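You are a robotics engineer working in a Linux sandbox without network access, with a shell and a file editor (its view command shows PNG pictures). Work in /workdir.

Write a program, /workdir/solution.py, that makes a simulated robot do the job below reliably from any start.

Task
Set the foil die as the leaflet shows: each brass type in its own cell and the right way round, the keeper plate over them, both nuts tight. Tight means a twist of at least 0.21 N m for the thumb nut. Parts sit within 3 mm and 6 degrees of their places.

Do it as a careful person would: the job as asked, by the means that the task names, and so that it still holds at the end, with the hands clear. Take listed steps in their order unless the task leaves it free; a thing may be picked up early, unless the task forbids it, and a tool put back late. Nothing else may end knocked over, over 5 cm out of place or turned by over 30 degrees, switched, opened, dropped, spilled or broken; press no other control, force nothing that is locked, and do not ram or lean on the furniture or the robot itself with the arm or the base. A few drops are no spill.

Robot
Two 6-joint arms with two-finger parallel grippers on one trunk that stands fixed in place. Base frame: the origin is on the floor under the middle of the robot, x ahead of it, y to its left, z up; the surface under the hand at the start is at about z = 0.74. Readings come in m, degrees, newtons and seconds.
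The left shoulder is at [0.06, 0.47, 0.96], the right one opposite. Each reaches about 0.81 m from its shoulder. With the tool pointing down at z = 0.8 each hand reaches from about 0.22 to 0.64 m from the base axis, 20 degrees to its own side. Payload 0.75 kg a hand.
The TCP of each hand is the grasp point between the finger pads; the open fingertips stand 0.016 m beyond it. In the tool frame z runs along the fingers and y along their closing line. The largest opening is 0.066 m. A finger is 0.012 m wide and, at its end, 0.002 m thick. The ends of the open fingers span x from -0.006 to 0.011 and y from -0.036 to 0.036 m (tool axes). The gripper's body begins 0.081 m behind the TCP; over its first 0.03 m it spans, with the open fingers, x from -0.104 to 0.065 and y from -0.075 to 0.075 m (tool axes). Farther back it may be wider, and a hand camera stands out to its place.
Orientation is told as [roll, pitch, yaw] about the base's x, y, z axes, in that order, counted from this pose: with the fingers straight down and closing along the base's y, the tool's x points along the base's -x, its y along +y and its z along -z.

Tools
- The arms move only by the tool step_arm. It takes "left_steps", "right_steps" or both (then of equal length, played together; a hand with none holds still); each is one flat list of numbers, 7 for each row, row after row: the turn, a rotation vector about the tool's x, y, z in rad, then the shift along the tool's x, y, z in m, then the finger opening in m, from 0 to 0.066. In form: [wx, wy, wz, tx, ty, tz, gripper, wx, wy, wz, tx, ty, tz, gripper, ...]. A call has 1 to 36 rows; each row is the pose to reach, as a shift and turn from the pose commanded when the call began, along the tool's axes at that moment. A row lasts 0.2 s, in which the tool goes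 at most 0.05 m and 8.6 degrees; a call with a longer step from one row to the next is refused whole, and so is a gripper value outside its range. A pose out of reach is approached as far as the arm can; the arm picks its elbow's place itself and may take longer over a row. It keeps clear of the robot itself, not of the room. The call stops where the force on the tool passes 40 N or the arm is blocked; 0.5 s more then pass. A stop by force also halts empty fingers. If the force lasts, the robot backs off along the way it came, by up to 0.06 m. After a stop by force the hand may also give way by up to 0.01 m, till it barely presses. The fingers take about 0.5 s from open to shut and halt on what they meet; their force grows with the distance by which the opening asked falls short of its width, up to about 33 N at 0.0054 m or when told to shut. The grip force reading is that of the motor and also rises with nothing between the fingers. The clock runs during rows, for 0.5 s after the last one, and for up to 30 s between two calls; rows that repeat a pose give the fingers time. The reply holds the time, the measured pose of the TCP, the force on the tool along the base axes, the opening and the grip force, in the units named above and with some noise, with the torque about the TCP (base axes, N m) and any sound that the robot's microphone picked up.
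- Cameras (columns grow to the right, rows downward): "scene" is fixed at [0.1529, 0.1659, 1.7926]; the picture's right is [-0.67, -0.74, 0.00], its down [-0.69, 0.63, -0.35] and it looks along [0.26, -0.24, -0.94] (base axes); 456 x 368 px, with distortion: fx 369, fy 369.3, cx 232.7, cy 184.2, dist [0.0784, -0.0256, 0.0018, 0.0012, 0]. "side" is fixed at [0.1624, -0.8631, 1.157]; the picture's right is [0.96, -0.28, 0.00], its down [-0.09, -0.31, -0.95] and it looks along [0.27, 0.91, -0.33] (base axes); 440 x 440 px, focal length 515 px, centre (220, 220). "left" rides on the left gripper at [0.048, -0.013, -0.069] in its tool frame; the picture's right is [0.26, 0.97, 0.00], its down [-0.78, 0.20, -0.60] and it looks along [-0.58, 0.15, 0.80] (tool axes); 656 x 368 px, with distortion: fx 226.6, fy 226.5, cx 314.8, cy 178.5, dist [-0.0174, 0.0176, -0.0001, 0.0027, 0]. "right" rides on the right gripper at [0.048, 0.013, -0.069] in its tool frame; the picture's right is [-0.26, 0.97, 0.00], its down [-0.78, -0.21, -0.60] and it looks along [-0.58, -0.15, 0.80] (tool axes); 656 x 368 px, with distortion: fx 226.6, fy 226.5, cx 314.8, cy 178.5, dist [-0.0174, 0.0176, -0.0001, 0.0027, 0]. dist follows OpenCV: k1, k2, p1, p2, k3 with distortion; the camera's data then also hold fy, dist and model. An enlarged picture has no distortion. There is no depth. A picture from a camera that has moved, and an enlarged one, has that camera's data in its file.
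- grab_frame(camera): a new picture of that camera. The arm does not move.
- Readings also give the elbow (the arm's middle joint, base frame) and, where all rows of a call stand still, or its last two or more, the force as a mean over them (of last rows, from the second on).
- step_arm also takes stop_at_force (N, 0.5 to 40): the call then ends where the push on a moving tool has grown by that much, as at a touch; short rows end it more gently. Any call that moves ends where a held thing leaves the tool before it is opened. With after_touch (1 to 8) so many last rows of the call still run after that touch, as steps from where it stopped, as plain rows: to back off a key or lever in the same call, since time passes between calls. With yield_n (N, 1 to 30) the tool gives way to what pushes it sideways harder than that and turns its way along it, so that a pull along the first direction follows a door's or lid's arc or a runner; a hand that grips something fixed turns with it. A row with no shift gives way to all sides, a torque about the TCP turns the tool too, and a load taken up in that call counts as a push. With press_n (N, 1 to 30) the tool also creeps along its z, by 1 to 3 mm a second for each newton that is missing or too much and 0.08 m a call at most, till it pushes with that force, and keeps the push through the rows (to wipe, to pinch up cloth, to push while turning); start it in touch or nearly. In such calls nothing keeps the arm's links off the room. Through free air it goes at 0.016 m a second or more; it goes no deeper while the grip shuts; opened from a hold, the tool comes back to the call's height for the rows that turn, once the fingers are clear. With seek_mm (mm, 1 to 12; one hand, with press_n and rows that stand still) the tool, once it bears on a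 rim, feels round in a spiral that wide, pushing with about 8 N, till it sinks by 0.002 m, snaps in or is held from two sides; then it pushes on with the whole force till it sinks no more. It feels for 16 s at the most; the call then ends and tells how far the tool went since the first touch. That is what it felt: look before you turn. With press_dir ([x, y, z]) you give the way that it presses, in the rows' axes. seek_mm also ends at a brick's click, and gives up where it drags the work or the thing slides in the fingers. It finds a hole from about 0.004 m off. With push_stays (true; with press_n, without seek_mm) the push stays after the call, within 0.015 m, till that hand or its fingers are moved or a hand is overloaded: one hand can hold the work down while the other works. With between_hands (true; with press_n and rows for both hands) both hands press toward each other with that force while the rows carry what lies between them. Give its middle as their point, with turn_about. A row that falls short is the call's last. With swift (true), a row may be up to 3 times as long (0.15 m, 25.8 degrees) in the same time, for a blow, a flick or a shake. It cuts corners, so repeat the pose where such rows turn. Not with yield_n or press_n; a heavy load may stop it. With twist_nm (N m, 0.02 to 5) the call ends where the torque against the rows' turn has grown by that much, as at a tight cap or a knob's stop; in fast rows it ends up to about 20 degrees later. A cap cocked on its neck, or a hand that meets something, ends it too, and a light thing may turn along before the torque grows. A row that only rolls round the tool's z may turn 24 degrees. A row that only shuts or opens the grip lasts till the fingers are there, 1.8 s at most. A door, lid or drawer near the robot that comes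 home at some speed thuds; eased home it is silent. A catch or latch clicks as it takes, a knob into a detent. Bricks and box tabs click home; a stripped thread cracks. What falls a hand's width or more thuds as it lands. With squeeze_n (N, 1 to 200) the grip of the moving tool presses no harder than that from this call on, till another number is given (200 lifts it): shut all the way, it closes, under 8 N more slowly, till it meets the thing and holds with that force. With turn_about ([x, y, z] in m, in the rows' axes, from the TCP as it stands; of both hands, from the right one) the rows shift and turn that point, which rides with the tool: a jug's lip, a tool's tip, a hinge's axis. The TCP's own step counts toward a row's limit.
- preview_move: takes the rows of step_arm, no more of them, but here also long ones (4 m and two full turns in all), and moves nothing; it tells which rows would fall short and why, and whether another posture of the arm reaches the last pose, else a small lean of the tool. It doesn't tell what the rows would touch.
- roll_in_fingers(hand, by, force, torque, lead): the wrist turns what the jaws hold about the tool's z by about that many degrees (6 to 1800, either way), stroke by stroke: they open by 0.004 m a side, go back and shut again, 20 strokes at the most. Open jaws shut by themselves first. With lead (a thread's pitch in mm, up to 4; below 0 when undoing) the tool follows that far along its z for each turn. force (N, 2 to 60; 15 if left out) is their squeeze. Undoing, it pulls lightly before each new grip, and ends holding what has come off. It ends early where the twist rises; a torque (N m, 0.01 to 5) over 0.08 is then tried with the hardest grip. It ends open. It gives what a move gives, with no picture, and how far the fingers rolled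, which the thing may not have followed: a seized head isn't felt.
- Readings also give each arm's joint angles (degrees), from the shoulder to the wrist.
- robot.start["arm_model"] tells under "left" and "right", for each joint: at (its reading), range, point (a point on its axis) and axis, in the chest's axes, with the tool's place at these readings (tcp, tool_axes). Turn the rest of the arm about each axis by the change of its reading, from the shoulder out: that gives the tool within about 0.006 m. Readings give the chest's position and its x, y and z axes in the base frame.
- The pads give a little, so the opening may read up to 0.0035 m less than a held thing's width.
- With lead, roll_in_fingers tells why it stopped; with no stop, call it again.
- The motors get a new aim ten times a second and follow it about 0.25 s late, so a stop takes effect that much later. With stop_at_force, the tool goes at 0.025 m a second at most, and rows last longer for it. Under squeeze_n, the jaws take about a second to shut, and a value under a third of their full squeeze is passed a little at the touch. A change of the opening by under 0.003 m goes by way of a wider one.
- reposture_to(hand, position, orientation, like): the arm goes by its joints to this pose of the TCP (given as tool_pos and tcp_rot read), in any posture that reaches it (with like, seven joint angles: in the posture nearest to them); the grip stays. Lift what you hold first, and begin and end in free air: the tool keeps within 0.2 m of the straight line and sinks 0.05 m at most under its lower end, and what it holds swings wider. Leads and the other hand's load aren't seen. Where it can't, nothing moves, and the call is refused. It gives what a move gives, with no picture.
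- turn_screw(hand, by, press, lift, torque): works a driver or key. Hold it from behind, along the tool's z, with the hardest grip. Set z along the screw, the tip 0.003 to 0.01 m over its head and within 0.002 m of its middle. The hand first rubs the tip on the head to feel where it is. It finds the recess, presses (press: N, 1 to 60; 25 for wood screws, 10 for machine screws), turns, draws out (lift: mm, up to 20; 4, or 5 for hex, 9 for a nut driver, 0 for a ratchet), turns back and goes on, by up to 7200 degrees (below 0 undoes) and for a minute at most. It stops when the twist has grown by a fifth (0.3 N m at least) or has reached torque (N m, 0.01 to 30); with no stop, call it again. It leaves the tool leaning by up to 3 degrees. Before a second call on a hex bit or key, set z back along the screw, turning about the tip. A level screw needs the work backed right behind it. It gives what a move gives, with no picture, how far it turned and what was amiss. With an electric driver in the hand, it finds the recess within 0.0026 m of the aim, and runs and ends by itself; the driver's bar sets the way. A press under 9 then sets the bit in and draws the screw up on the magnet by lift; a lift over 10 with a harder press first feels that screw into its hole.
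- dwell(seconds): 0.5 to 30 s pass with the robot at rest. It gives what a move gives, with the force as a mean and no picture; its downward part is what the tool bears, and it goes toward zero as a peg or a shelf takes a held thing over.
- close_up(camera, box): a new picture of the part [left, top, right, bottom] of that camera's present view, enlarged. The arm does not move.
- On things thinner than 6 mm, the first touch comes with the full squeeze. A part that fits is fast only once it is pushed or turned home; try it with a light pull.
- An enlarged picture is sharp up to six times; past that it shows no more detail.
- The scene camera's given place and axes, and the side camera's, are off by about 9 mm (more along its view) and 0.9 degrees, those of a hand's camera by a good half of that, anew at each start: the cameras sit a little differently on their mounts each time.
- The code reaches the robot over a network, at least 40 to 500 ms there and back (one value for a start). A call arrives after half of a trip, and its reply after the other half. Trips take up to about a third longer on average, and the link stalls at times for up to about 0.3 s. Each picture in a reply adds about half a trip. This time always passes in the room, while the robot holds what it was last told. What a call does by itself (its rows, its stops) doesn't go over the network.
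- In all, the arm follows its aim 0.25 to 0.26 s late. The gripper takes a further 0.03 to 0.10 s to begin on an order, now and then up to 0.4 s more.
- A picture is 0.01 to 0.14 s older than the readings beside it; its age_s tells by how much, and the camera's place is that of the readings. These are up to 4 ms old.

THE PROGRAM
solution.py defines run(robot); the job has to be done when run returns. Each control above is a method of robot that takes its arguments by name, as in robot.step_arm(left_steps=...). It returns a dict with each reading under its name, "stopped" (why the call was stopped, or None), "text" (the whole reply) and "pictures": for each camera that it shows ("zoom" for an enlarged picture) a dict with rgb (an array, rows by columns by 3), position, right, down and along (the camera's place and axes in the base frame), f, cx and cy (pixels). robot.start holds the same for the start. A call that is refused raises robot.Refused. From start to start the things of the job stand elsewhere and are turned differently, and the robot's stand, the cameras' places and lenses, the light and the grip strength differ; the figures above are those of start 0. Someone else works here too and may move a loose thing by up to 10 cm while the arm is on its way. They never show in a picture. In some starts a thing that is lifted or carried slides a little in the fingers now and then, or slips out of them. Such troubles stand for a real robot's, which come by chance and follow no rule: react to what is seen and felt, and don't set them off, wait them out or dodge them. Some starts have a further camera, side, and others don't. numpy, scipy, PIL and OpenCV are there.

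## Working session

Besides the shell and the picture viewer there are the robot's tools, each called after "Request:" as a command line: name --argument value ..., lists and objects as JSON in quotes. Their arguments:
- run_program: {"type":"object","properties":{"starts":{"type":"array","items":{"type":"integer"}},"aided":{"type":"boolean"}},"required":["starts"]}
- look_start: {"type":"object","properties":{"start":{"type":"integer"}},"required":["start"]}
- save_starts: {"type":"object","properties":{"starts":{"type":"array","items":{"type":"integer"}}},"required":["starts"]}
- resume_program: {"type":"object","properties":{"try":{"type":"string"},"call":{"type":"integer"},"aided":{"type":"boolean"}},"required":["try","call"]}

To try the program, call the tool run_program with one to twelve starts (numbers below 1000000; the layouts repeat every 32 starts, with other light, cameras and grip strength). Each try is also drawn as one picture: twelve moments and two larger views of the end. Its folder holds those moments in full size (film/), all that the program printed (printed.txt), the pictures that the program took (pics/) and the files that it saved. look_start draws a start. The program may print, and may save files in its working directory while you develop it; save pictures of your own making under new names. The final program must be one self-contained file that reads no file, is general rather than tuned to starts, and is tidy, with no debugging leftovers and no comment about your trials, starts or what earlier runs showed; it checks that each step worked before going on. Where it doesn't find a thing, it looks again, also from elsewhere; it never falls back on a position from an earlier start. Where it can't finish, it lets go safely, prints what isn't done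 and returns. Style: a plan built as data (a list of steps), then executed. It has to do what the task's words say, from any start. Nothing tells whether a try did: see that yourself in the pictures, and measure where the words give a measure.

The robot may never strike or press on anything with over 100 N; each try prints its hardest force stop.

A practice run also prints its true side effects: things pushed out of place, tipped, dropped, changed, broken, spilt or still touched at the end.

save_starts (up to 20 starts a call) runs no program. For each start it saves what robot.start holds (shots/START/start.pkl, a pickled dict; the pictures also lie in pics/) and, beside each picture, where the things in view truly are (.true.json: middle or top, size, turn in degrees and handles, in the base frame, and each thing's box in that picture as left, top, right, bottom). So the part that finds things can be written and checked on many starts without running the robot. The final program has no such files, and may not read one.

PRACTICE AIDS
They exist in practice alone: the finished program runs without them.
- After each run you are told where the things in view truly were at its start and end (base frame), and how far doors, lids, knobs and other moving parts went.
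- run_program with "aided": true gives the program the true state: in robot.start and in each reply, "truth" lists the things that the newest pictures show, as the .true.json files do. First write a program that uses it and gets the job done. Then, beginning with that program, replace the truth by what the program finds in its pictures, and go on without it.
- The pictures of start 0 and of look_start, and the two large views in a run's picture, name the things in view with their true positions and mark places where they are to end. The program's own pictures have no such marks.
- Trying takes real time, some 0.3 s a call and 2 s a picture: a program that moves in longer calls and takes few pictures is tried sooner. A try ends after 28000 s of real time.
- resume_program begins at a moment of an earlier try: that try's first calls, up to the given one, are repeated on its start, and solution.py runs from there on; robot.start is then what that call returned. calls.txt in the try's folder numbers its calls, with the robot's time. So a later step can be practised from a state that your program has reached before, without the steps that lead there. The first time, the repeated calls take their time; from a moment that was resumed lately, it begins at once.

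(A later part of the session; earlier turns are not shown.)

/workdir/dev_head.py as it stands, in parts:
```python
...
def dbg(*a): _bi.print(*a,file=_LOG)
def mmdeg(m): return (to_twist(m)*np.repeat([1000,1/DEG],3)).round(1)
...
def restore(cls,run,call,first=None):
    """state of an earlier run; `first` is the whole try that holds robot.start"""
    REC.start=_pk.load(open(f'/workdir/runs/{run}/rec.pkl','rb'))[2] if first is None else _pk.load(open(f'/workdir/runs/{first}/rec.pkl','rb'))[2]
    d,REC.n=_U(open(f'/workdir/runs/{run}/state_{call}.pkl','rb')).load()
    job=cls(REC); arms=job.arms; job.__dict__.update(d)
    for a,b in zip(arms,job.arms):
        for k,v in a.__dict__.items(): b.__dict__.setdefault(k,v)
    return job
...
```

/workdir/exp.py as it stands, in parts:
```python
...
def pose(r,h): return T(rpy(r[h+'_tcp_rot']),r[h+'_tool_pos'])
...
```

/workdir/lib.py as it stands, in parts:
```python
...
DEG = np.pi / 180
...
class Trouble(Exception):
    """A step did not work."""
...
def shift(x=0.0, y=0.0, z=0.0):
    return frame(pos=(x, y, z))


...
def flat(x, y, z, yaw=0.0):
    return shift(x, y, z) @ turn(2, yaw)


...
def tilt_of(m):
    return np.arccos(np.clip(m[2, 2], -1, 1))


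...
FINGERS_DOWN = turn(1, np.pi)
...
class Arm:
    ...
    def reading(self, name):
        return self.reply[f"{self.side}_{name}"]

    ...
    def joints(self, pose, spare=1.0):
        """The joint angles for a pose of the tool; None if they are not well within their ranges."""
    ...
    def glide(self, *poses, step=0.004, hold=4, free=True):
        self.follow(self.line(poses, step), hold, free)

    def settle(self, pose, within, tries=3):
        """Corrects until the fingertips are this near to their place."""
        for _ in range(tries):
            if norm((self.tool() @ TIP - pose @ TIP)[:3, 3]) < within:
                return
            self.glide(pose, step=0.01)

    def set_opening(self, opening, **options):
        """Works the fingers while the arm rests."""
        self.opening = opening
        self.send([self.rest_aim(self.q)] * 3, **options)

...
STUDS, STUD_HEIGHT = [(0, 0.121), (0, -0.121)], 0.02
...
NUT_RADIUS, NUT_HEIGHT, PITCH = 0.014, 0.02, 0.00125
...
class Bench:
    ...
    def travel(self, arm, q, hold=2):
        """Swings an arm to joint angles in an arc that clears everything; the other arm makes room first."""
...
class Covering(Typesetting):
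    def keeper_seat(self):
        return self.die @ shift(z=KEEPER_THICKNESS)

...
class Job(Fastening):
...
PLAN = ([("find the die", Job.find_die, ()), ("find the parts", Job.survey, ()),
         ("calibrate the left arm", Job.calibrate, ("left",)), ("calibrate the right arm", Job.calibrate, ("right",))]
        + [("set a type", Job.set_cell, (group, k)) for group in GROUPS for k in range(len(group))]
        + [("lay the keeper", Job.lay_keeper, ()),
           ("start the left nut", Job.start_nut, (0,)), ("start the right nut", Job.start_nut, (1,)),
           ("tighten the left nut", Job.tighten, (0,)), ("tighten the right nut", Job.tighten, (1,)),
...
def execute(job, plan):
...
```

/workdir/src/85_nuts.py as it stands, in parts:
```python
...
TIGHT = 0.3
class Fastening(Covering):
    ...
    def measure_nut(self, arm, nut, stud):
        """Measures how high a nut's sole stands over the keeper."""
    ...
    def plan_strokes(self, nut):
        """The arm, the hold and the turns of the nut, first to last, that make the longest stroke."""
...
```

```bash
cd /workdir && cat src/85_nuts.py src/90_plan.py build.py dev_head.py dev_tail.py e11.py sv.py; ls
```

```text
# ---------------------------------------------------------------- the nuts

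LEAD_IN = 0.0074
TIGHT = 0.3


class Fastening(Covering):
    def stud_top(self, stud):
        return self.die @ shift(*STUDS[stud], STUD_HEIGHT)

    def over_stud(self, arm, grip, stud, obstacles):
        """The cost of holding a nut on a stud with this grip, and the nut's best turn there."""
        return min((grip.cost / 2 + self.grip_cost(arm, grip, self.stud_top(stud) @ flat(0, 0, -LEAD_IN, yaw), obstacles), yaw)
                   for yaw in np.arange(0, 360, 30) * DEG)

    def slip_on_stud(self, arm, grip, stud):
        _, yaw = self.over_stud(arm, grip, stud, self.obstacles())
        top = self.stud_top(stud)

        def tool(x, y, z):
            return top @ flat(x * MM, y * MM, z * MM, yaw) @ self.hold

        self.travel(arm, arm.joints(tool(0, 0, 25), 0))
        for x, y in SEARCH:
            self.measure_hold(arm)
            arm.glide(tool(x, y, 3))
            arm.settle(tool(x, y, 3), 0.0008, 2)
            dbg('  above', mmdeg(inv(top) @ self.load_pose(arm))[:3])
            circle = [tool(x + 1.5 * np.cos(a), y + 1.5 * np.sin(a), -3) for a in np.arange(7) * np.pi / 3]
            arm.glide(tool(x, y, -2), *circle, tool(x, y, -7), step=0.002, free=False)
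            dbg('  down ', mmdeg(inv(top) @ self.load_pose(arm))[:3])
            if (inv(top) @ self.load_pose(arm))[2, 3] < -0.0035:
                nut = self.load
                self.let_go(arm, grip.width)
                nut.pose = top @ shift(z=-LEAD_IN)
                self.measure_nut(arm, nut, stud)
                nut.done = True
                return
            arm.glide(tool(x, y, 15), free=False)
        raise Trouble("the nut does not go on its stud")

    def start_nut(self, stud):
        """Puts the nearest loose nut on a stud."""
        top = self.stud_top(stud)
        for _ in range(4):
            loose = [nut for nut in self.nuts if not nut.done and nut.pose is not None]
            if not loose:
                raise Trouble("a nut is not found")
            nut = min(loose, key=lambda nut: norm(nut.pose[:3, 3] - top[:3, 3]))
            obstacles = self.obstacles(nut)
            costs = {(arm, grip.lean): self.over_stud(arm, grip, stud, obstacles)[0]
                     for arm in self.arms for grip in nut_grips() if abs(yaw_of(grip.hold)) > 179 * DEG}
            arm, grip, stop = self.route(nut, nut_grips(), lambda arm, grip: costs[arm, grip.lean], [np.eye(4)])
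            dbg('MOVE nut', arm.side, 'lean', round(grip.lean / DEG), nut.pose[:2, 3], None if stop is None else stop[:2, 3])
            self.pick_up(arm, nut, grip)
            if stop is None:
                return self.slip_on_stud(arm, grip, stud)
            self.put_down(arm, grip, stop)
        raise Trouble("the nut does not come to its stud")

    def measure_nut(self, arm, nut, stud):
        """Measures how high a nut's sole stands over the keeper."""
        view = self.look_at(arm, nut, 0.008)
        score, fit = read_nut(view, nut.pose, 0.006, spread(0.6, 3, 0.6, 0.1))
        miss = (inv(self.keeper_seat() @ shift(*STUDS[stud])) @ fit.pose)[:3, 3]
        dbg('  nut', round(score, 2), fit.count, round(fit.share, 2), miss * 1000)
        keep('nut', view, fit.pose)
        if fit.share < 0.4 or norm(miss[:2]) > 0.003:
            raise Trouble("the nut is not seen on its stud")
        nut.pose = self.keeper_seat() @ shift(*STUDS[stud], miss[2])
        return miss[2]

    def plan_strokes(self, nut):
        """The arm, the hold and the turns of the nut, first to last, that make the longest stroke."""
        obstacles, hand, options = self.obstacles(nut), hand_points(0.04), []
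        for arm, lean, roll in itertools.product(self.arms, (0, 7, 13, 19, 25, 32), (0, np.pi)):
            hold = shift(z=0.007) @ leaning(0, lean * DEG, roll) @ inv(TIP)
            stroke, last = [], None
            for yaw in np.arange(360, -361, -6) * DEG:
                tool = nut.pose @ turn(2, yaw) @ hold
                q = arm.joints(tool, 1.2)
                if q is not None and obstacles.gap(carry(shift(z=-0.008) @ tool, hand)) < 0.002:
                    q = None
                if q is None or last is None or abs(q - last).max() > 20 * DEG:
                    stroke = []
                stroke, last = stroke + [yaw], q
                options.append((len(stroke) - lean / 5 - roll / 10, arm, hold, stroke))
        _, arm, hold, stroke = max(options, key=lambda option: option[0])
        if len(stroke) < 8:
            raise Trouble("no hand can turn the nut")
        return arm, hold, stroke

    def tighten(self, stud):
        """Runs a nut down stroke by stroke, and turns it until the wrist feels it tight."""
        seat = self.keeper_seat() @ shift(*STUDS[stud])
        nut = next(nut for nut in self.nuts if nut.done and norm(nut.pose[:2, 3] - seat[:2, 3]) < 0.01)
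        arm, hold, stroke = self.plan_strokes(nut)
        dbg('STROKES', arm.side, round(tilt_of(hold @ FINGERS_DOWN) / DEG), round(stroke[0] / DEG), round(stroke[-1] / DEG))

        def tool(yaw):
            return nut.pose @ flat(0, 0, PITCH * (yaw - stroke[0]) / (2 * np.pi), yaw) @ hold

        def twist_at(*yaws):
            arm.glide(*map(tool, yaws), step=0.015, hold=2, free=False)
            twist = -np.dot(arm.reading("torque"), arm.tool()[:3, 2])
            dbg('    twist', round(yaws[-1] / DEG), round(twist, 2), mmdeg(inv(nut.pose) @ arm.tool() @ inv(hold))[:3], arm.reading("opening"), arm.reading("grip_force"))
            return twist

        arm.opening = 0.039
        self.travel(arm, arm.joints(shift(z=0.035) @ tool(stroke[0]), 0))
        height = self.measure_nut(arm, nut, stud)
        for _ in range(int(12 * 2 * np.pi / (stroke[0] - stroke[-1])) + 3):
            arm.glide(tool(stroke[0]), hold=2)
            arm.settle(tool(stroke[0]), 0.002, 1)
            arm.set_opening(0)
            free_run = int((height - 0.0025) / PITCH * 60)
            done, twist, hardest = 0, 0, 0
            while done < len(stroke) - 1 and hardest < TIGHT:
                step = 1 if twist > 0.12 else max(5, free_run - done)
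                twist = twist_at(*stroke[done + 1:done + 1 + step])
                done, hardest = min(done + step, len(stroke) - 1), max(hardest, twist)
            arm.set_opening(0.039)
            height = self.measure_nut(arm, nut, stud)
            if hardest >= TIGHT:
                break
            arm.glide(*map(tool, stroke[done::-1]), step=0.015, hold=0)
        arm.glide(shift(z=0.04) @ arm.tool(), step=0.008, hold=2)
        dbg('tight', hardest, height)
        if hardest < TIGHT or height > 0.003:
            raise Trouble("the nut is not tight")


# ---------------------------------------------------------------- the plan

class Job(Fastening):
    def recover(self):
        """Frees the hand, and looks at the bench anew."""
        arm = self.working
        if self.load and arm.reading("opening") > 0.01 and arm.reading("grip_force") > 8:
            raise Trouble("still holding")
        if arm:
            if self.load:
                self.load.pose = None
            self.load, arm.weight = None, 0
            arm.set_opening(max(arm.reading("opening"), 0.03))
            arm.glide(shift(z=0.04) @ arm.tool(), step=0.008, hold=2)
        self.survey()
        keep('recover', self.overlook(self.die[:3, 3], 0.25))
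        if not self.keeper.done:
            self.find_keeper()

    def set_cell(self, group, k):
        self.set_type(sorted(group, key=lambda cell: abs(self.seat(cell)[1, 3]))[k])

    def clear_hands(self):
        if self.working:
            self.park(self.working)


GROUPS = ([4, 5, 6, 7], [0, 1, 2, 3], [8, 9, 10, 11, 12])
PLAN = ([("find the die", Job.find_die, ()), ("find the parts", Job.survey, ()),
         ("calibrate the left arm", Job.calibrate, ("left",)), ("calibrate the right arm", Job.calibrate, ("right",))]
        + [("set a type", Job.set_cell, (group, k)) for group in GROUPS for k in range(len(group))]
        + [("lay the keeper", Job.lay_keeper, ()),
           ("start the left nut", Job.start_nut, (0,)), ("start the right nut", Job.start_nut, (1,)),
           ("tighten the left nut", Job.tighten, (0,)), ("tighten the right nut", Job.tighten, (1,)),
           ("clear the hands", Job.clear_hands, ())])


def execute(job, plan):
    for number, (title, step, arguments) in enumerate(plan):
        for attempt in range(4):
            checkpoint(job, (len(PLAN) - len(plan) + number, title, arguments))
            try:
                step(job, *arguments)
                break
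            except Trouble as trouble:
                dbg('TROUBLE', title, trouble)
                print(title, trouble)
                job.recover()
        else:
            print("Not done:", title)
            return
    print("done")
import glob,sys
src=''.join(open(f).read() for f in sorted(glob.glob('/workdir/src/[0-9]*.py')))
open('/workdir/lib.py','w').write(src)
if len(sys.argv)>1:
    open('/workdir/solution.py','w').write(src+open('/workdir/dev_head.py').read()+open(sys.argv[1]).read()+open('/workdir/dev_tail.py').read())

import pickle as _pk, time as _tm, traceback as _tb, builtins as _bi
_LOG=open('log.txt','w',buffering=1)
def dbg(*a): _bi.print(*a,file=_LOG)
def mmdeg(m): return (to_twist(m)*np.repeat([1000,1/DEG],3)).round(1)
_VF=open('views.pkl','wb'); _NF=open('notes.pkl','wb')
def keep(name,v,pose=None):
    _pk.dump((name,dict(rgb=cv2.imencode('.png',v.rgb)[1],f=v.f,cx=v.centre[0],cy=v.centre[1]),v.pose,cv2.imencode('.png',v.hidden)[1],pose,REC.n),_VF); _VF.flush(); return v
def note(*a): _pk.dump((REC.n,)+a,_NF); _NF.flush()
class _P(_pk.Pickler):
    def persistent_id(s,o):
        if o is REC: return 'robot'
        if isinstance(o,type) and o.__name__ in globals() and globals()[o.__name__] is o: return 'cls:'+o.__name__
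class _U(_pk.Unpickler):
    def persistent_load(s,p): return REC if p=='robot' else globals()[p[4:]]
def checkpoint(job,label):
    dbg('== call',REC.n,label,'t',REC.t,'real',round(_tm.time()-REC.t0))
    with open(f'state_{REC.n}.pkl','wb') as f: _P(f).dump((job.__dict__,REC.n))
def restore(cls,run,call,first=None):
    """state of an earlier run; `first` is the whole try that holds robot.start"""
    REC.start=_pk.load(open(f'/workdir/runs/{run}/rec.pkl','rb'))[2] if first is None else _pk.load(open(f'/workdir/runs/{first}/rec.pkl','rb'))[2]
    d,REC.n=_U(open(f'/workdir/runs/{run}/state_{call}.pkl','rb')).load()
    job=cls(REC); arms=job.arms; job.__dict__.update(d)
    for a,b in zip(arms,job.arms):
        for k,v in a.__dict__.items(): b.__dict__.setdefault(k,v)
    return job
np.set_printoptions(precision=2,suppress=True,linewidth=220)
class _Rec:
    def __init__(s,r): s._r=r; s.start=r.start; s.Refused=r.Refused; s.n=0; s.t=0; s.t0=_tm.time(); s.f=open('rec.pkl','wb'); _pk.dump(('start',{},r.start),s.f)
    def __getattr__(s,n):
        def call(**k):
            r=getattr(s._r,n)(**k); s.n+=1; s.t=r.get('time',s.t)
            q=dict(r); q['pictures']={c:dict(p,rgb=None) for c,p in r.get('pictures',{}).items()}
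            _pk.dump((n,k,q),s.f); s.f.flush()
            if r.get('stopped'): dbg('  #%d STOPPED'%s.n,n,r['stopped'])
            for l in r['text'].split('\n'):
                if 'reach' in l or 'sound' in l.lower() or 'heard' in l or 'microph' in l: dbg('  #%d'%s.n,l)
            return r
        return call
def side_look(name,points,margin):
    if 'side' not in REC.start['pictures']: return
    p=REC.start['pictures']['side']; pose=camera_pose(p)
    keep(name,View(REC.close_up(camera='side',box=View(p,pose).box_round(points,margin))['pictures']['zoom'],pose))

_run=run
def run(robot):
    global REC
    REC=_Rec(robot); t=_tm.time()
    try: _run(REC)
    except Exception: dbg(_tb.format_exc()); _bi.print(_tb.format_exc()[-300:])
    dbg('real time',round(_tm.time()-t),'calls',REC.n)
def run(robot):
    job=restore(Job,'014_start0',372,first='013_start0')
    execute(job,PLAN[17:])
import sys
from lib import *
from rec import *
run=sys.argv[1]; names=sys.argv[2].split(','); cols=int(sys.argv[3]) if len(sys.argv)>3 else 3; w=int(sys.argv[4]) if len(sys.argv)>4 else 500
sel=slice(*[int(x) if x else None for x in sys.argv[5].split(':')]) if len(sys.argv)>5 else slice(None)
V=[v for v in kept(run) if any(v.name.startswith(n) for n in names)][sel]
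ims=[]
for v in V:
    im=cv2.resize(v.rgb,(w,round(v.rgb.shape[0]*w/v.rgb.shape[1])),interpolation=cv2.INTER_AREA)
    im=(255*(im/255.)**.75).astype(np.uint8)
    cv2.putText(im,f'{v.name} {v.call}',(4,16),0,.5,(255,60,60),1); ims.append(im)
sheet(ims,cols)
__pycache__
build.py
dev_head.py
dev_tail.py
devlib.py
diefit.pkl
dies.pkl
e1.py
e10.py
e11.py
e2.py
e3.py
e3_.py
e4.py
e5.py
e6.py
e7.py
e8.py
e9.py
exp.py
glyphs.pkl
kin.py
lib.py
m1.py
m10.py
m11.py
m2.py
m3.py
m4.py
m5.py
m6.py
m7.py
m8.py
m9.py
meas.py
pics
polys.pkl
rec.py
runs
shots
solution.py
src
start0
sv.py
t1.py
t2.py
t3.py
tr.py
v
vis.py
```

```bash
cd /workdir && ls runs; sed -n 1,200p runs/022_start0/log.txt | cut -c1-200; cat rec.py tr.py | head -80
```

```text
003_start0
004_start0
005_start0
006_start0
006_start32
007_start0
008_start1
009_start1
010_start0
011_start0
012_start0
013_start0
014_start0
015_start11
015_start13
015_start2
015_start3
015_start5
015_start7
016_start0
017_start0
018_start0
019_start0
020_start0
021_start0
022_start0
== call 372 (17, 'lay the keeper', ()) t 0 real 0
refind keeper 1.33 163 0.66 [ 1.1 -1.  -0.5 -0.1  0.1  0.1]
draw lean 33.0 pull 0.028 0.004 0.006142857142857142
hooked [-26.4  -3.8  -6.5 -45.7 140.7  13.4] [12.4, 10.8, -2.6]
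drawn [-60.3  -9.8  -2.7 -46.9 140.1  14.1] [16.2, 11.5, -3.4]
find keeper 209 0.65 [590.6 -13.6 760.2   0.3  -0.    4.4]
KEEPER right lean 42 1.3491256740092572
refind keeper 1.36 148 0.68 [ 1.9 -2.6 -2.8 -0.   0.1  0.5]
at grip [ 0.6  0.  -0.8  0.2  0.1 -0.4]
gripped 0.0315 32.9
hold keeper 0 118 0.6 [-0.6  0.7  1.4 -0.3  0.4 -0.2] 0.0315
  holes [-1.46  0.   -2.67] [-0.39 -0.24  8.14]
  holes [  0.67   0.17 -10.63] [ -1.08   0.16 -11.75]
release 0.002 [-0.3  1.   3.4 -0.3 -0.1  0.3]
laid 87 0.43 [0.7 0.7 1.  0.1 0.3 0. ]
== call 399 (18, 'start the left nut', (0,)) t 1093.6 real 48
MOVE nut left lean 30 [0.64 0.17] None
refind nut 0.91 62 0.86 [ 0.4  0.8 -0.8  0.1  0.1  0. ]
at grip [ 2.3  0.9  2.8 -0.  -0.3  0.1]
gripped 0.0263 33.3
hold nut 0.78 52 0.8 [ 0.6  1.5 -0.6  1.   0.1 -0. ] 0.0263
  above [-0.5 -0.3  3.2]
  down  [-0.7  0.6 -6.5]
  nut 0.93 59 0.82 [-0.45  1.11  9.22]
== call 416 (19, 'start the right nut', (1,)) t 1141.0 real 75
MOVE nut right lean 0 [ 0.58 -0.22] None
refind nut 0.92 64 0.89 [ 1.1 -0.5  0.2  0.   0.   0. ]
at grip [-1.9 -0.9 -5.1 -0.1  0.1  0.2]
gripped 0.0267 33.2
hold nut 0.74 48 0.75 [-0.4 -0.5  0.4 -0.   0.1  0. ] 0.0267
  above [ 0.1 -0.   2.8]
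  down  [-1.2 -0.3 -7.6]
  nut 0.88 56 0.78 [-0.65 -0.07  9.79]
== call 431 (20, 'tighten the left nut', (0,)) t 1184.3 real 100
STROKES left 0 120 -222
  nut 0.91 66 0.92 [ 0.01 -0.74  9.38]
    twist -222 0.03 [ 1.1 -1.4 -0.6] 0.0263 32.8
  nut 0.65 43 0.6 [ 0.25 -0.76  8.13]
    twist -222 0.05 [-0.2 -0.2 -1.3] 0.0267 33.2
  nut 0.65 41 0.57 [ 0.43 -0.58  7.09]
    twist -222 0.07 [-0.5 -0.2 -1. ] 0.0267 33.0
  nut 0.61 29 0.4 [ 1.14 -0.91  6.91]
    twist -222 0.01 [ 0.1 -0.7 -0.1] 0.0263 32.8
  nut 0.63 33 0.46 [ 1.47 -1.19  5.96]
    twist -222 0.0 [ 0.1 -0.6 -0.4] 0.0268 32.6
  nut 0.66 32 0.44 [ 1.23 -0.93  4.77]
    twist -222 0.03 [ 0.1 -0.7 -0.7] 0.0267 32.9
  nut 0.64 31 0.43 [ 1.46 -1.04  3.66]
    twist -210 0.45 [-17.1   8.2  -1. ] 0.0107 33.1
  nut 0.75 19 0.26 [ 1.41 -0.79  3.78]
TROUBLE tighten the left nut the nut is not seen on its stud
spot [652.  94.] nut 0.38 0.0 [651.5  89.5 740. ]
spot [608.  90.] nut 0.41 0.0 [605.5  86.  740. ]
spot [610.  22.] nut 0.34 0.0 [611.   8. 740.]
spot [566.  88.] nut 0.35 0.0 [564.5  83.  740. ]
spot [ 638. -106.] nut 0.29 0.0 [ 638.54 -108.99  739.99]
spot [618. -78.] nut 0.41 0.0 [617. -83. 740.]
spot [ 578. -110.] nut 0.35 0.0 [ 579.5 -114.5  740. ]
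spot [612. -12.] nut 0.34 0.0 [611.5   2.  740. ]
spot [440. 600.] nut 0.38 0.0 [441.5 602.5 740. ]
spot [180. 358.] nut 0.18 0.0 [194. 344. 740.]
spot [396. 570.] nut 0.41 0.0 [404. 562. 740.]
== call 502 (20, 'tighten the left nut', (0,)) t 1430.3 real 243
STROKES left 0 120 -222
  nut 0.89 64 0.89 [ 0.35 -0.97  2.2 ]
    twist 90 0.23 [-0.4 -0.7 -0.4] 0.0267 33.2
    twist 84 0.16 [-0.7 -0.4 -0.6] 0.0263 32.9
    twist 78 0.46 [-0.2 -0.3 -0.2] 0.0263 32.9
  nut 0.63 45 0.62 [-0.09 -0.92  1.51]
tight 0.46006110332484357 0.0015082062886194736
== call 513 (21, 'tighten the right nut', (1,)) t 1461.4 real 260
STROKES right 0 204 -132
  nut 0.86 69 0.96 [ 0.29 -0.28  9.49]
    twist -132 0.02 [-0.  -0.1 -2.1] 0.0263 33.5
  nut 0.51 42 0.58 [ 0.05 -0.38  8.08]
    twist -132 0.06 [-0.  -0.2 -2.4] 0.0263 33.2
  nut 0.49 0 0.0 [-0.52 -1.92  8.44]
TROUBLE tighten the right nut the nut is not seen on its stud
spot [652.  94.] nut 0.38 0.0 [651.5  89.5 740. ]
spot [608.  90.] nut 0.41 0.0 [606.09  85.89 740.06]
spot [566.  88.] nut 0.35 0.0 [565.02  82.91 740.01]
spot [610.  24.] nut 0.34 0.0 [608.5  38.  740. ]
spot [ 636. -106.] nut 0.3 0.0 [ 637. -110.  740.]
spot [618. -76.] nut 0.41 0.0 [617.5 -83.  740. ]
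spot [616. -60.] nut 0.35 0.0 [616.5 -74.  740. ]
spot [ 580. -110.] nut 0.35 0.0 [ 579.59 -114.14  739.93]
spot [612. -14.] nut 0.34 0.0 [611.  -0. 740.]
spot [440. 600.] nut 0.39 0.0 [441.5 602.5 740. ]
spot [180. 358.] nut 0.18 0.0 [194. 344. 740.]
== call 542 (21, 'tighten the right nut', (1,)) t 1549.5 real 315
STROKES right 0 204 -132
  nut 0.86 70 0.97 [ 0.14 -0.27  7.24]
    twist -132 0.03 [ 0.7  0.7 -0.1] 0.0267 33.2
  nut 0.46 0 0.0 [-0.3  -2.57  7.46]
TROUBLE tighten the right nut the nut is not seen on its stud
spot [652.  94.] nut 0.38 0.0 [651.5  89.5 740. ]
spot [606.  90.] nut 0.41 0.0 [605.25  85.37 739.99]
spot [610.  24.] nut 0.34 0.0 [611.  10. 740.]
spot [566.  88.] nut 0.35 0.0 [564.5  83.  740. ]
spot [ 636. -106.] nut 0.3 0.0 [ 636.5 -110.   740. ]
spot [ 580. -110.] nut 0.35 0.0 [ 580.25 -113.59  740.03]
spot [616. -60.] nut 0.35 0.0 [616.5 -74.  740. ]
spot [612. -16.] nut 0.34 0.0 [612.5 -20.  740. ]
spot [442. 600.] nut 0.39 0.0 [441.5 602.5 740. ]
spot [180. 358.] nut 0.18 0.0 [194. 344. 740.]
spot [396. 570.] nut 0.41 0.0 [404. 562. 740.]
== call 562 (21, 'tighten the right nut', (1,)) t 1598.7 real 346
STROKES right 0 204 -132
  nut 0.85 72 1.0 [ 0.22 -0.1   6.17]
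    twist -132 0.03 [ 0.1 -0.  -1.9] 0.0268 33.2
  nut 0.43 0 0.0 [-0.78 -2.81  6.38]
TROUBLE tighten the right nut the nut is not seen on its stud
spot [652.  94.] nut 0.37 0.0 [651.5  89.5 740. ]
spot [606.  90.] nut 0.41 0.0 [605.5  86.  740. ]
spot [610.  24.] nut 0.34 0.0 [608.5  38.  740. ]
spot [566.  88.] nut 0.35 0.0 [564.5  83.  740. ]
spot [ 634. -106.] nut 0.3 0.12 [ 619.11 -102.31  739.9 ]
spot [616. -62.] nut 0.36 0.0 [617. -76. 740.]
spot [612. -14.] nut 0.34 0.0 [611.5  -0.  740. ]
spot [ 580. -110.] nut 0.35 0.0 [ 580.04 -114.39  739.99]
spot [440. 600.] nut 0.39 0.0 [441.5 602.5 740. ]
spot [180. 358.] nut 0.18 0.0 [194. 344. 740.]
spot [396. 570.] nut 0.41 0.0 [404. 562. 740.]
== call 582 (21, 'tighten the right nut', (1,)) t 1648.2 real 373
STROKES right 0 204 -132
  nut 0.84 70 0.97 [ 0.32 -0.33  4.93]
    twist -132 0.02 [ 0.2  0.3 -0.9] 0.0268 33.3
  nut 0.4 0 0.0 [-1.33 -3.53  5.14]
TROUBLE tighten the right nut the nut is not seen on its stud
spot [652.  94.] nut 0.38 0.0 [651.5  89.5 740. ]
spot [606.  90.] nut 0.41 0.0 [605.5  86.  740. ]
spot [566.  88.] nut 0.35 0.0 [564.5  83.  740. ]
spot [610.  24.] nut 0.34 0.0 [611.  10. 740.]
spot [ 636. -106.] nut 0.29 0.0 [ 637. -110.  740.]
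spot [616. -64.] nut 0.37 0.0 [617. -78. 740.]
spot [ 580. -110.] nut 0.35 0.0 [ 579. -115.  740.]
spot [612. -14.] nut 0.34 0.0 [611.  -0. 740.]
spot [440. 600.] nut 0.39 0.0 [441.5 602.5 740. ]
spot [180. 358.] nut 0.18 0.0 [194. 344. 740.]
spot [396. 570.] nut 0.41 0.0 [404. 562. 740.]
real time 402 calls 602
import pickle,cv2,numpy as np
np.set_printoptions(precision=2,suppress=True,linewidth=220)
def items(path):
    f=open(path,'rb'); out=[]
    while True:
        try: out.append(pickle.load(f))
        except EOFError: return out
def rec(run): return items(f'/workdir/runs/{run}/rec.pkl')
def sheet(ims,cols,w=None,name='a'):
    ims=[i if w is None else cv2.resize(i,(w,round(i.shape[0]*w/i.shape[1])),interpolation=cv2.INTER_AREA) for i in ims]
    H=max(i.shape[0] for i in ims); W=max(i.shape[1] for i in ims)
    ims=[np.pad(i if i.ndim==3 else np.dstack([i]*3),((0,H-i.shape[0]),(0,W-i.shape[1]),(0,0))) for i in ims]
    while len(ims)%cols: ims.append(ims[0]*0)
    cv2.imwrite(f'/workdir/v/{name}.png',np.vstack([np.hstack(ims[k:k+cols]) for k in range(0,len(ims),cols)])[...,::-1])
def kept(run):
    from lib import View
    out=[]
    for n,p,pose,h,obj,call in items(f'/workdir/runs/{run}/views.pkl'):
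        v=View(dict(p,rgb=cv2.imdecode(p['rgb'],-1)),pose); v.hidden=cv2.imdecode(h,-1); v.name=n; v.obj=obj; v.call=call; out.append(v)
    return out
import json,glob,pickle,sys
def truth(s):
    T={}
    for f in glob.glob(f'/workdir/shots/{s}/pics/*.true.json'):
        for t in json.load(open(f))['things']:
            T[(t['name'],tuple(t['centre']))]=t
    return list(T.values())
if __name__=='__main__':
  for s in range(32):
    T=truth(s)
    d=pickle.load(open(f'shots/{s}/start.pkl','rb'))
    print(s,len(T),list(d['pictures']),d['chest position'],d['left_tool_pos'],d['right_tool_pos'])
    print('   ',' '.join(f"{t['name'].replace('letter ','').replace(' type','')[:3]}({t['centre'][0]:.2f},{t['centre'][1]:.2f},{t['yaw']:.0f})" for t in sorted(T,key=lambda t:t['name'])))
```

```bash
cd /workdir && python3 - <<'E'
s=open('src/85_nuts.py').read()
a=s.index('    def tighten(self, stud):')
s=s[:a]+'''    def turn_nut(self, arm, poses, free_run):
        """Carries the gripped nut through these poses, in short steps once it may meet the keeper.

        Gives how many poses were reached, and the hardest twist felt.
        """
        done, twist, hardest = 0, 0, 0
        while done < len(poses) and hardest < TIGHT and abs(arm.reading("opening") - 2 * NUT_RADIUS) < 0.005:
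            step = poses[done:done + (1 if twist > 0.12 else max(3, free_run - done))]
            arm.glide(*step, step=0.015, hold=2, free=False)
            twist = -np.dot(arm.reading("torque"), arm.tool()[:3, 2])
            done, hardest = done + len(step), max(hardest, twist)
            dbg('    twist', done, round(twist, 2), mmdeg(inv(step[-1]) @ arm.tool()), arm.reading("opening"), arm.reading("grip_force"))
        return done, hardest

    def tighten(self, stud):
        """Runs a nut down stroke by stroke, and turns it until the wrist feels it tight."""
        seat = self.keeper_seat() @ shift(*STUDS[stud])
        nut = next(nut for nut in self.nuts if nut.done and norm(nut.pose[:2, 3] - seat[:2, 3]) < 0.01)
        arm, hold, stroke = self.plan_strokes(nut)
        dbg('STROKES', arm.side, round(tilt_of(hold @ FINGERS_DOWN) / DEG), round(stroke[0] / DEG), round(stroke[-1] / DEG))

        def tool(yaw, lift=0.0):
            return nut.pose @ flat(0, 0, lift + PITCH * (yaw - stroke[0]) / (2 * np.pi), yaw) @ hold

        arm.opening = 0.039
        self.travel(arm, arm.joints(tool(stroke[0], 0.035), 0))
        height = self.measure_nut(arm, nut, stud)
        for _ in range(int(12 * 2 * np.pi / (stroke[0] - stroke[-1])) + 3):
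            arm.glide(tool(stroke[0]))
            arm.settle(tool(stroke[0]), 0.002, 2)
            arm.set_opening(0)
            done, twist = self.turn_nut(arm, [tool(yaw) for yaw in stroke[1:]], int((height - SEATED) / PITCH * 60))
            arm.set_opening(0.039)
            arm.glide(tool(stroke[done], 0.035), step=0.008, hold=0)
            arm.glide(*(tool(yaw, 0.035) for yaw in stroke[done::-1]), step=0.015)
            height = self.measure_nut(arm, nut, stud)
            dbg('stroke', twist, height)
            if twist >= TIGHT and height < SEATED:
                return
        raise Trouble("the nut is not tight")


'''
s=s.replace("LEAD_IN = 0.0074\n","LEAD_IN, SEATED = 0.0074, 0.0035\n")
open('src/85_nuts.py','w').write(s)
E
cat > e12.py <<'E'
def run(robot):
    job=restore(Job,'022_start0',431,first='013_start0')
    execute(job,PLAN[20:])
E
python3 build.py e12.py
```

```text
(no output)
```

Request:
resume_program --try "022_start0" --call 431

```text
start 0: the program ran to its end; ended at 1784 s after 186 calls; force stops 0; side effects: none; picture: runs/023_start0/film.png
truly, at the start (base frame, m): letter b type middle [0.372, -0.122, 0.754], turned -167.0 degrees; letter r type middle [0.516, 0.156, 0.754], turned 156.0 degrees; letter i type middle [0.562, 0.253, 0.754], turned -106.0 degrees; letter m type middle [0.24, -0.216, 0.754], turned -161.0 degrees; letter c type middle [0.341, 0.047, 0.754], turned 51.0 degrees; letter a type middle [0.393, -0.324, 0.754], turned -10.0 degrees; letter s type middle [0.477, 0.31, 0.754], turned -162.0 degrees; letter k type middle [0.523, -0.333, 0.754], turned 62.0 degrees; diamond type middle [0.411, 0.233, 0.754], turned -119.0 degrees; letter n type middle [0.484, -0.246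, 0.754], turned -14.0 degrees; letter o type middle [0.481, 0.218, 0.754], turned -81.0 degrees; figure eight type middle [0.466, -0.298, 0.754], turned -99.0 degrees; diamond type middle [0.577, 0.205, 0.754], turned -85.0 degrees; keeper plate middle [0.633, -0.018, 0.761], turned -85.0 degrees; thumb nut middle [0.651, 0.158, 0.75], turned -102.0 degrees; thumb nut middle [0.601, -0.228, 0.75], turned -83.0 degrees
truly, at the end (base frame, m): letter b type middle [0.506, -0.12, 0.764], turned -90.0 degrees; letter r type middle [0.506, -0.1, 0.764], turned -90.0 degrees; letter i type middle [0.506, -0.08, 0.764], turned -90.0 degrees; letter m type middle [0.506, -0.06, 0.764], turned -90.0 degrees; letter c type middle [0.506, -0.04, 0.764], turned -90.0 degrees; letter a type middle [0.506, -0.02, 0.764], turned -90.0 degrees; letter s type middle [0.506, 0.0, 0.764], turned -90.0 degrees; letter k type middle [0.506, 0.02, 0.764], turned -90.0 degrees; diamond type middle [0.444, -0.01, 0.764], turned -90.0 degrees; letter n type middle [0.444, -0.07, 0.764], turned 90.0 degrees; letter o type middle [0.444, -0.05, 0.764], turned -90.0 degrees; figure eight type middle [0.444, -0.031, 0.764], turned -90.0 degrees; diamond type middle [0.444, -0.09, 0.764], turned -90.0 degrees; keeper plate middle [0.476, -0.049, 0.765], turned -90.0 degrees; thumb nut middle [0.475, 0.071, 0.772], turned -133.0 degrees; thumb nut middle [0.475, -0.171, 0.772], turned -97.0 degrees
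done
```

```bash
cd /workdir && cut -c1-120 runs/023_start0/log.txt; cat runs/023_start0/printed.txt | tail
```

```text
== call 431 (20, 'tighten the left nut', (0,)) t 0 real 0
STROKES left 0 120 -222
  nut 0.92 69 0.96 [-0.05 -0.66  9.45]
    twist 57 0.09 [ 0.1  0.5 -1.  -0.   0.1 -0.4] 0.0263 32.6
  nut 0.92 66 0.92 [ 0.1  -0.57  8.44]
stroke 0.08983706746038543 0.008442347266070516
    twist 57 0.06 [-0.7  0.7  0.5 -0.1  0.1 -0.4] 0.0267 32.8
  nut 0.92 65 0.9 [ 0.05 -0.6   7.36]
stroke 0.06015617117633849 0.007364116027952727
    twist 57 0.07 [ 0.5  0.3 -1.2 -0.1  0.3 -0.6] 0.0267 32.5
  nut 0.91 67 0.93 [-0.11 -0.5   6.12]
stroke 0.07075322107592336 0.006122301831077759
    twist 57 0.0 [ 0.3  0.4 -1.8 -0.2  0.4 -0.4] 0.0263 32.7
  nut 0.9 63 0.88 [ 0.18 -0.53  4.94]
stroke 0.0012307153054552237 0.004943173536430034
    twist 57 0.01 [-0.8  0.5  0.5 -0.1 -0.1 -0.5] 0.0267 32.9
  nut 0.9 65 0.9 [-0.01 -0.52  3.54]
stroke 0.010106323075089293 0.0035375181752920204
    twist 3 0.06 [ 1.2  0.2 -1.3  0.1  0.1 -0.6] 0.0267 33.3
    twist 6 0.08 [ 1.3  0.2 -1.4  0.1  0.  -0.6] 0.0267 33.1
    twist 9 0.06 [ 1.1  0.  -1.5  0.   0.1 -0.5] 0.0267 32.8
    twist 12 0.08 [ 1.2  0.1 -1.5  0.2  0.1 -0.4] 0.0267 32.7
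    twist 15 0.05 [ 1.5 -0.1 -1.3 -0.   0.1 -0.4] 0.0267 33.2
    twist 18 0.07 [ 1.5 -0.1 -1.3  0.1  0.  -0.6] 0.0267 32.4
    twist 21 0.07 [ 1.  -0.5 -1.3 -0.2 -0.  -0.3] 0.0267 33.5
    twist 24 0.01 [ 1.1 -0.3 -1.3 -0.1  0.  -0.5] 0.0267 33.3
    twist 27 0.05 [ 1.1 -0.2 -1.5 -0.   0.1 -0.5] 0.0267 32.7
    twist 30 0.04 [ 0.9 -0.6 -0.9  0.1  0.2 -0.4] 0.0267 33.4
    twist 33 0.14 [ 0.7 -0.5 -1.2  0.1  0.3 -0.1] 0.0267 33.2
    twist 34 0.01 [ 0.7 -0.3 -1.3  0.1  0.3 -0.6] 0.0267 33.5
    twist 37 0.03 [ 0.6 -0.4 -1.   0.2  0.  -0.4] 0.0267 33.3
    twist 40 0.06 [ 0.7 -0.1 -1.  -0.1  0.4 -0.6] 0.0267 33.3
    twist 43 0.1 [ 0.8  0.1 -1.   0.1 -0.1 -0.7] 0.0267 33.0
    twist 46 0.04 [ 0.4 -0.1 -1.1  0.2  0.1 -0.7] 0.0267 32.9
    twist 49 0.05 [ 0.6  0.  -1.1  0.1 -0.1 -0.5] 0.0265 33.0
    twist 52 0.03 [ 0.3  0.3 -1.2  0.1 -0.1 -0.5] 0.0265 33.5
    twist 55 0.07 [ 0.8  0.3 -1.  -0.1  0.1 -0.4] 0.0265 33.5
    twist 57 0.01 [ 0.7  0.3 -0.9 -0.   0.2 -0.3] 0.0265 32.8
  nut 0.9 69 0.96 [ 0.06 -0.71  2.4 ]
stroke 0.13994192756517784 0.002400758899184563
    twist 3 0.04 [-0.1  0.3  1.2 -0.   0.1 -0.4] 0.0263 32.9
    twist 6 0.08 [ 0.2  0.4  1.3  0.1  0.  -0.7] 0.0263 33.1
    twist 9 0.04 [ 0.2  0.2  1.4 -0.1 -0.  -0.2] 0.0263 32.9
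    twist 12 0.03 [ 0.1 -0.   1.3 -0.1 -0.  -0.7] 0.0263 33.4
    twist 15 0.08 [ 0.2  0.3  1.4  0.  -0.  -0.4] 0.0263 32.8
    twist 18 0.04 [ 0.2  0.   1.1  0.1 -0.1 -0.3] 0.0263 33.0
    twist 21 0.07 [ 0.2 -0.2  1.2  0.1 -0.1 -0.3] 0.0263 33.1
    twist 24 0.25 [ 0.3 -0.3  1.2  0.   0.1 -1.3] 0.0263 33.0
    twist 25 0.31 [ 0.5 -0.3  1.3  0.   0.1 -1.5] 0.0263 32.8
  nut 0.89 63 0.88 [-0.2  -0.53  1.93]
stroke 0.31008715095146155 0.001929248215235102
== call 524 (21, 'tighten the right nut', (1,)) t 1479.1 real 167
STROKES right 0 204 -132
  nut 0.86 68 0.94 [ 0.12 -0.3   9.52]
    twist 56 0.06 [ 1.5  0.1 -0.4  0.   0.2 -0.2] 0.0263 33.0
  nut 0.87 71 0.99 [ 0.08 -0.03  8.47]
stroke 0.05975187846873117 0.008474371366984701
    twist 56 -0.04 [ 0.4  0.2  0.6 -0.   0.   0.1] 0.0263 33.0
  nut 0.85 72 1.0 [ 0.08 -0.28  7.33]
stroke 0 0.007333474685266794
    twist 56 0.03 [ 1.  -0.1 -0.1  0.1  0.1 -0.2] 0.0267 33.4
  nut 0.85 70 0.97 [ 0.15 -0.13  6.04]
stroke 0.029170153738434245 0.006035138924874395
    twist 56 -0.01 [-0.3  0.1  0.2 -0.   0.1  0.1] 0.0268 33.4
  nut 0.84 68 0.94 [ 0.35 -0.33  5.03]
stroke 0 0.005029854634946429
    twist 56 0.01 [ 0.1 -0.1 -0.1 -0.   0.  -0. ] 0.0268 33.1
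  nut 0.83 68 0.94 [ 0.26 -0.34  3.64]
stroke 0.009910299261418936 0.003642310635934898
    twist 6 0.03 [-0.5  0.5  0.1 -0.1  0.1  0.1] 0.0264 33.2
    twist 9 0.07 [-0.2  0.8  0.2 -0.1 -0.1  0. ] 0.0263 32.9
    twist 12 0.02 [-0.2  0.5  0.2 -0.2  0.  -0.3] 0.0263 32.9
    twist 15 0.08 [ 0.   0.6  0.  -0.1  0.  -0.1] 0.0263 33.0
    twist 18 0.04 [ 0.2  0.5 -0.  -0.1 -0.1 -0. ] 0.0263 33.0
    twist 21 0.07 [ 0.2  0.3  0.5 -0.1  0.2  0.2] 0.0263 32.8
    twist 24 0.08 [ 0.2  0.4  0.2 -0.   0.1 -0. ] 0.0263 32.9
    twist 27 0.09 [ 0.5  0.1  0.2 -0.   0.  -0.4] 0.0263 33.2
    twist 30 0.08 [ 0.8 -0.  -0.  -0.  -0.3 -0.2] 0.0263 33.1
    twist 33 0.07 [ 0.5 -0.2  0.1  0.1 -0.3 -0.2] 0.0263 32.8
    twist 36 -0.01 [ 0.2 -0.1 -0.  -0.2 -0.2  0.1] 0.0263 32.5
    twist 39 0.06 [ 0.2 -0.4 -0.1 -0.1 -0.  -0.1] 0.0263 32.9
    twist 42 0.09 [-0.1 -0.2 -0.3 -0.  -0.  -0.4] 0.0263 33.0
    twist 45 0.03 [-0.2 -0.3 -0.3  0.  -0.  -0.3] 0.0263 32.9
    twist 48 0.09 [-0.3 -0.2 -0.1 -0.  -0.  -0.4] 0.0263 33.2
    twist 51 0.07 [-0.5 -0.   0.1 -0.   0.1 -0.2] 0.0263 33.1
    twist 54 0.01 [-0.6  0.   0.2  0.  -0.  -0.1] 0.0263 33.1
    twist 56 0.1 [-0.5  0.2  0.2 -0.  -0.1  0.1] 0.0263 33.1
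  nut 0.83 65 0.9 [ 0.42 -0.17  2.55]
stroke 0.10025832639526319 0.002552604626834598
    twist 3 -0.01 [-0.1  0.3 -0.2 -0.  -0.1 -0. ] 0.0263 33.1
    twist 6 0.02 [-0.   0.3 -0.  -0.5 -0.2 -0. ] 0.0263 33.5
    twist 9 0.05 [ 0.3  0.6 -0.1 -0.3 -0.1  0. ] 0.0263 32.9
    twist 12 0.05 [ 0.2  0.4 -0.3 -0.3  0.  -0.2] 0.0263 33.0
    twist 15 -0.01 [ 0.3  0.6 -0.2 -0.3  0.1  0. ] 0.0263 32.9
    twist 18 0.07 [ 0.6  0.4 -0.3 -0.4  0.2 -0. ] 0.0263 33.0
    twist 21 0.03 [ 0.9  0.6 -0.2 -0.2  0.3 -0.1] 0.0263 33.1
    twist 24 0.1 [ 0.8  0.2 -0.1 -0.   0.3 -0.2] 0.0263 33.2
    twist 27 0.22 [ 0.8  0.6 -0.5  0.   0.3 -0.9] 0.0263 33.0
    twist 28 0.33 [ 0.5  0.5 -0.3  0.1  0.2 -1.4] 0.0263 32.7
  nut 0.83 67 0.93 [ 0.13 -0.26  2.19]
stroke 0.32973515147428323 0.002191421008887251
== call 615 (22, 'clear the hands', ()) t 1772.1 real 336
real time 341 calls 617
done
```

View /workdir/runs/023_start0/film.png

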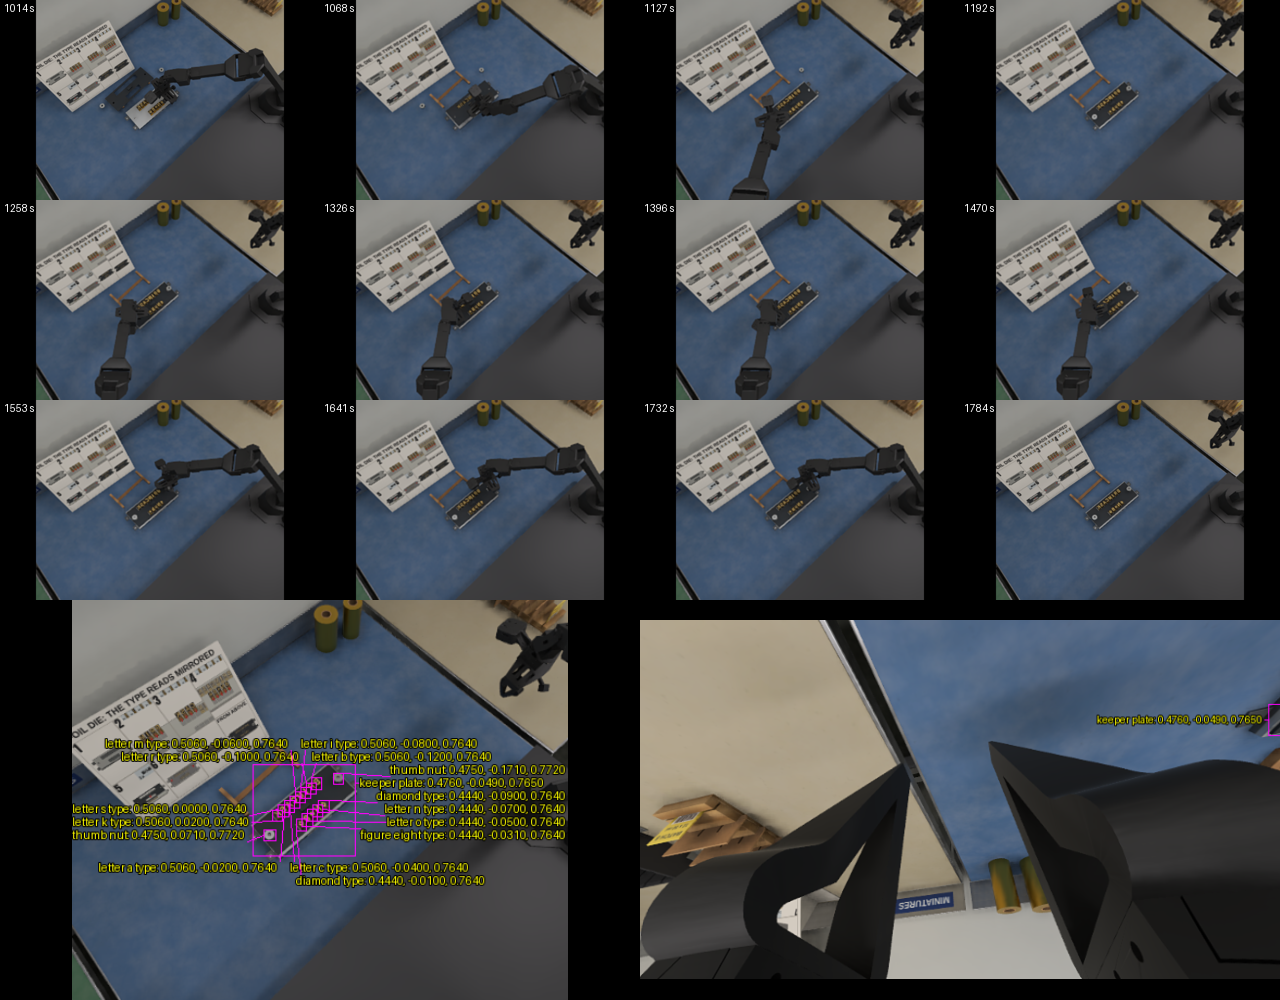

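```bash
cd /workdir && python3 - <<'E'
s=open('src/85_nuts.py').read()
s=s.replace("TIGHT = 0.3\n","# Twists in N m as the wrist reads them, its friction included: the aim, and the least if the pads slip before it.\nTIGHT, TIGHT_ENOUGH = 0.38, 0.32\n")
s=s.replace('''        while done < len(poses) and hardest < TIGHT and abs(arm.reading("opening") - 2 * NUT_RADIUS) < 0.005:
''','''        while done < len(poses) and abs(arm.reading("opening") - 2 * NUT_RADIUS) < 0.005:
''')
s=s.replace('''arm.reading("opening"), arm.reading("grip_force"))
        return done, hardest''','''arm.reading("opening"), arm.reading("grip_force"))
            if hardest >= TIGHT or hardest >= max(TIGHT_ENOUGH, twist + 0.1):
                break
        return done, hardest''')
s=s.replace("if twist >= TIGHT and height","if twist >= TIGHT_ENOUGH and height")
open('src/85_nuts.py','w').write(s)
E
cat > whole.py <<'E'
def run(robot):
    execute(Job(robot),PLAN)
E
python3 build.py whole.py
```

```text
(no output)
```

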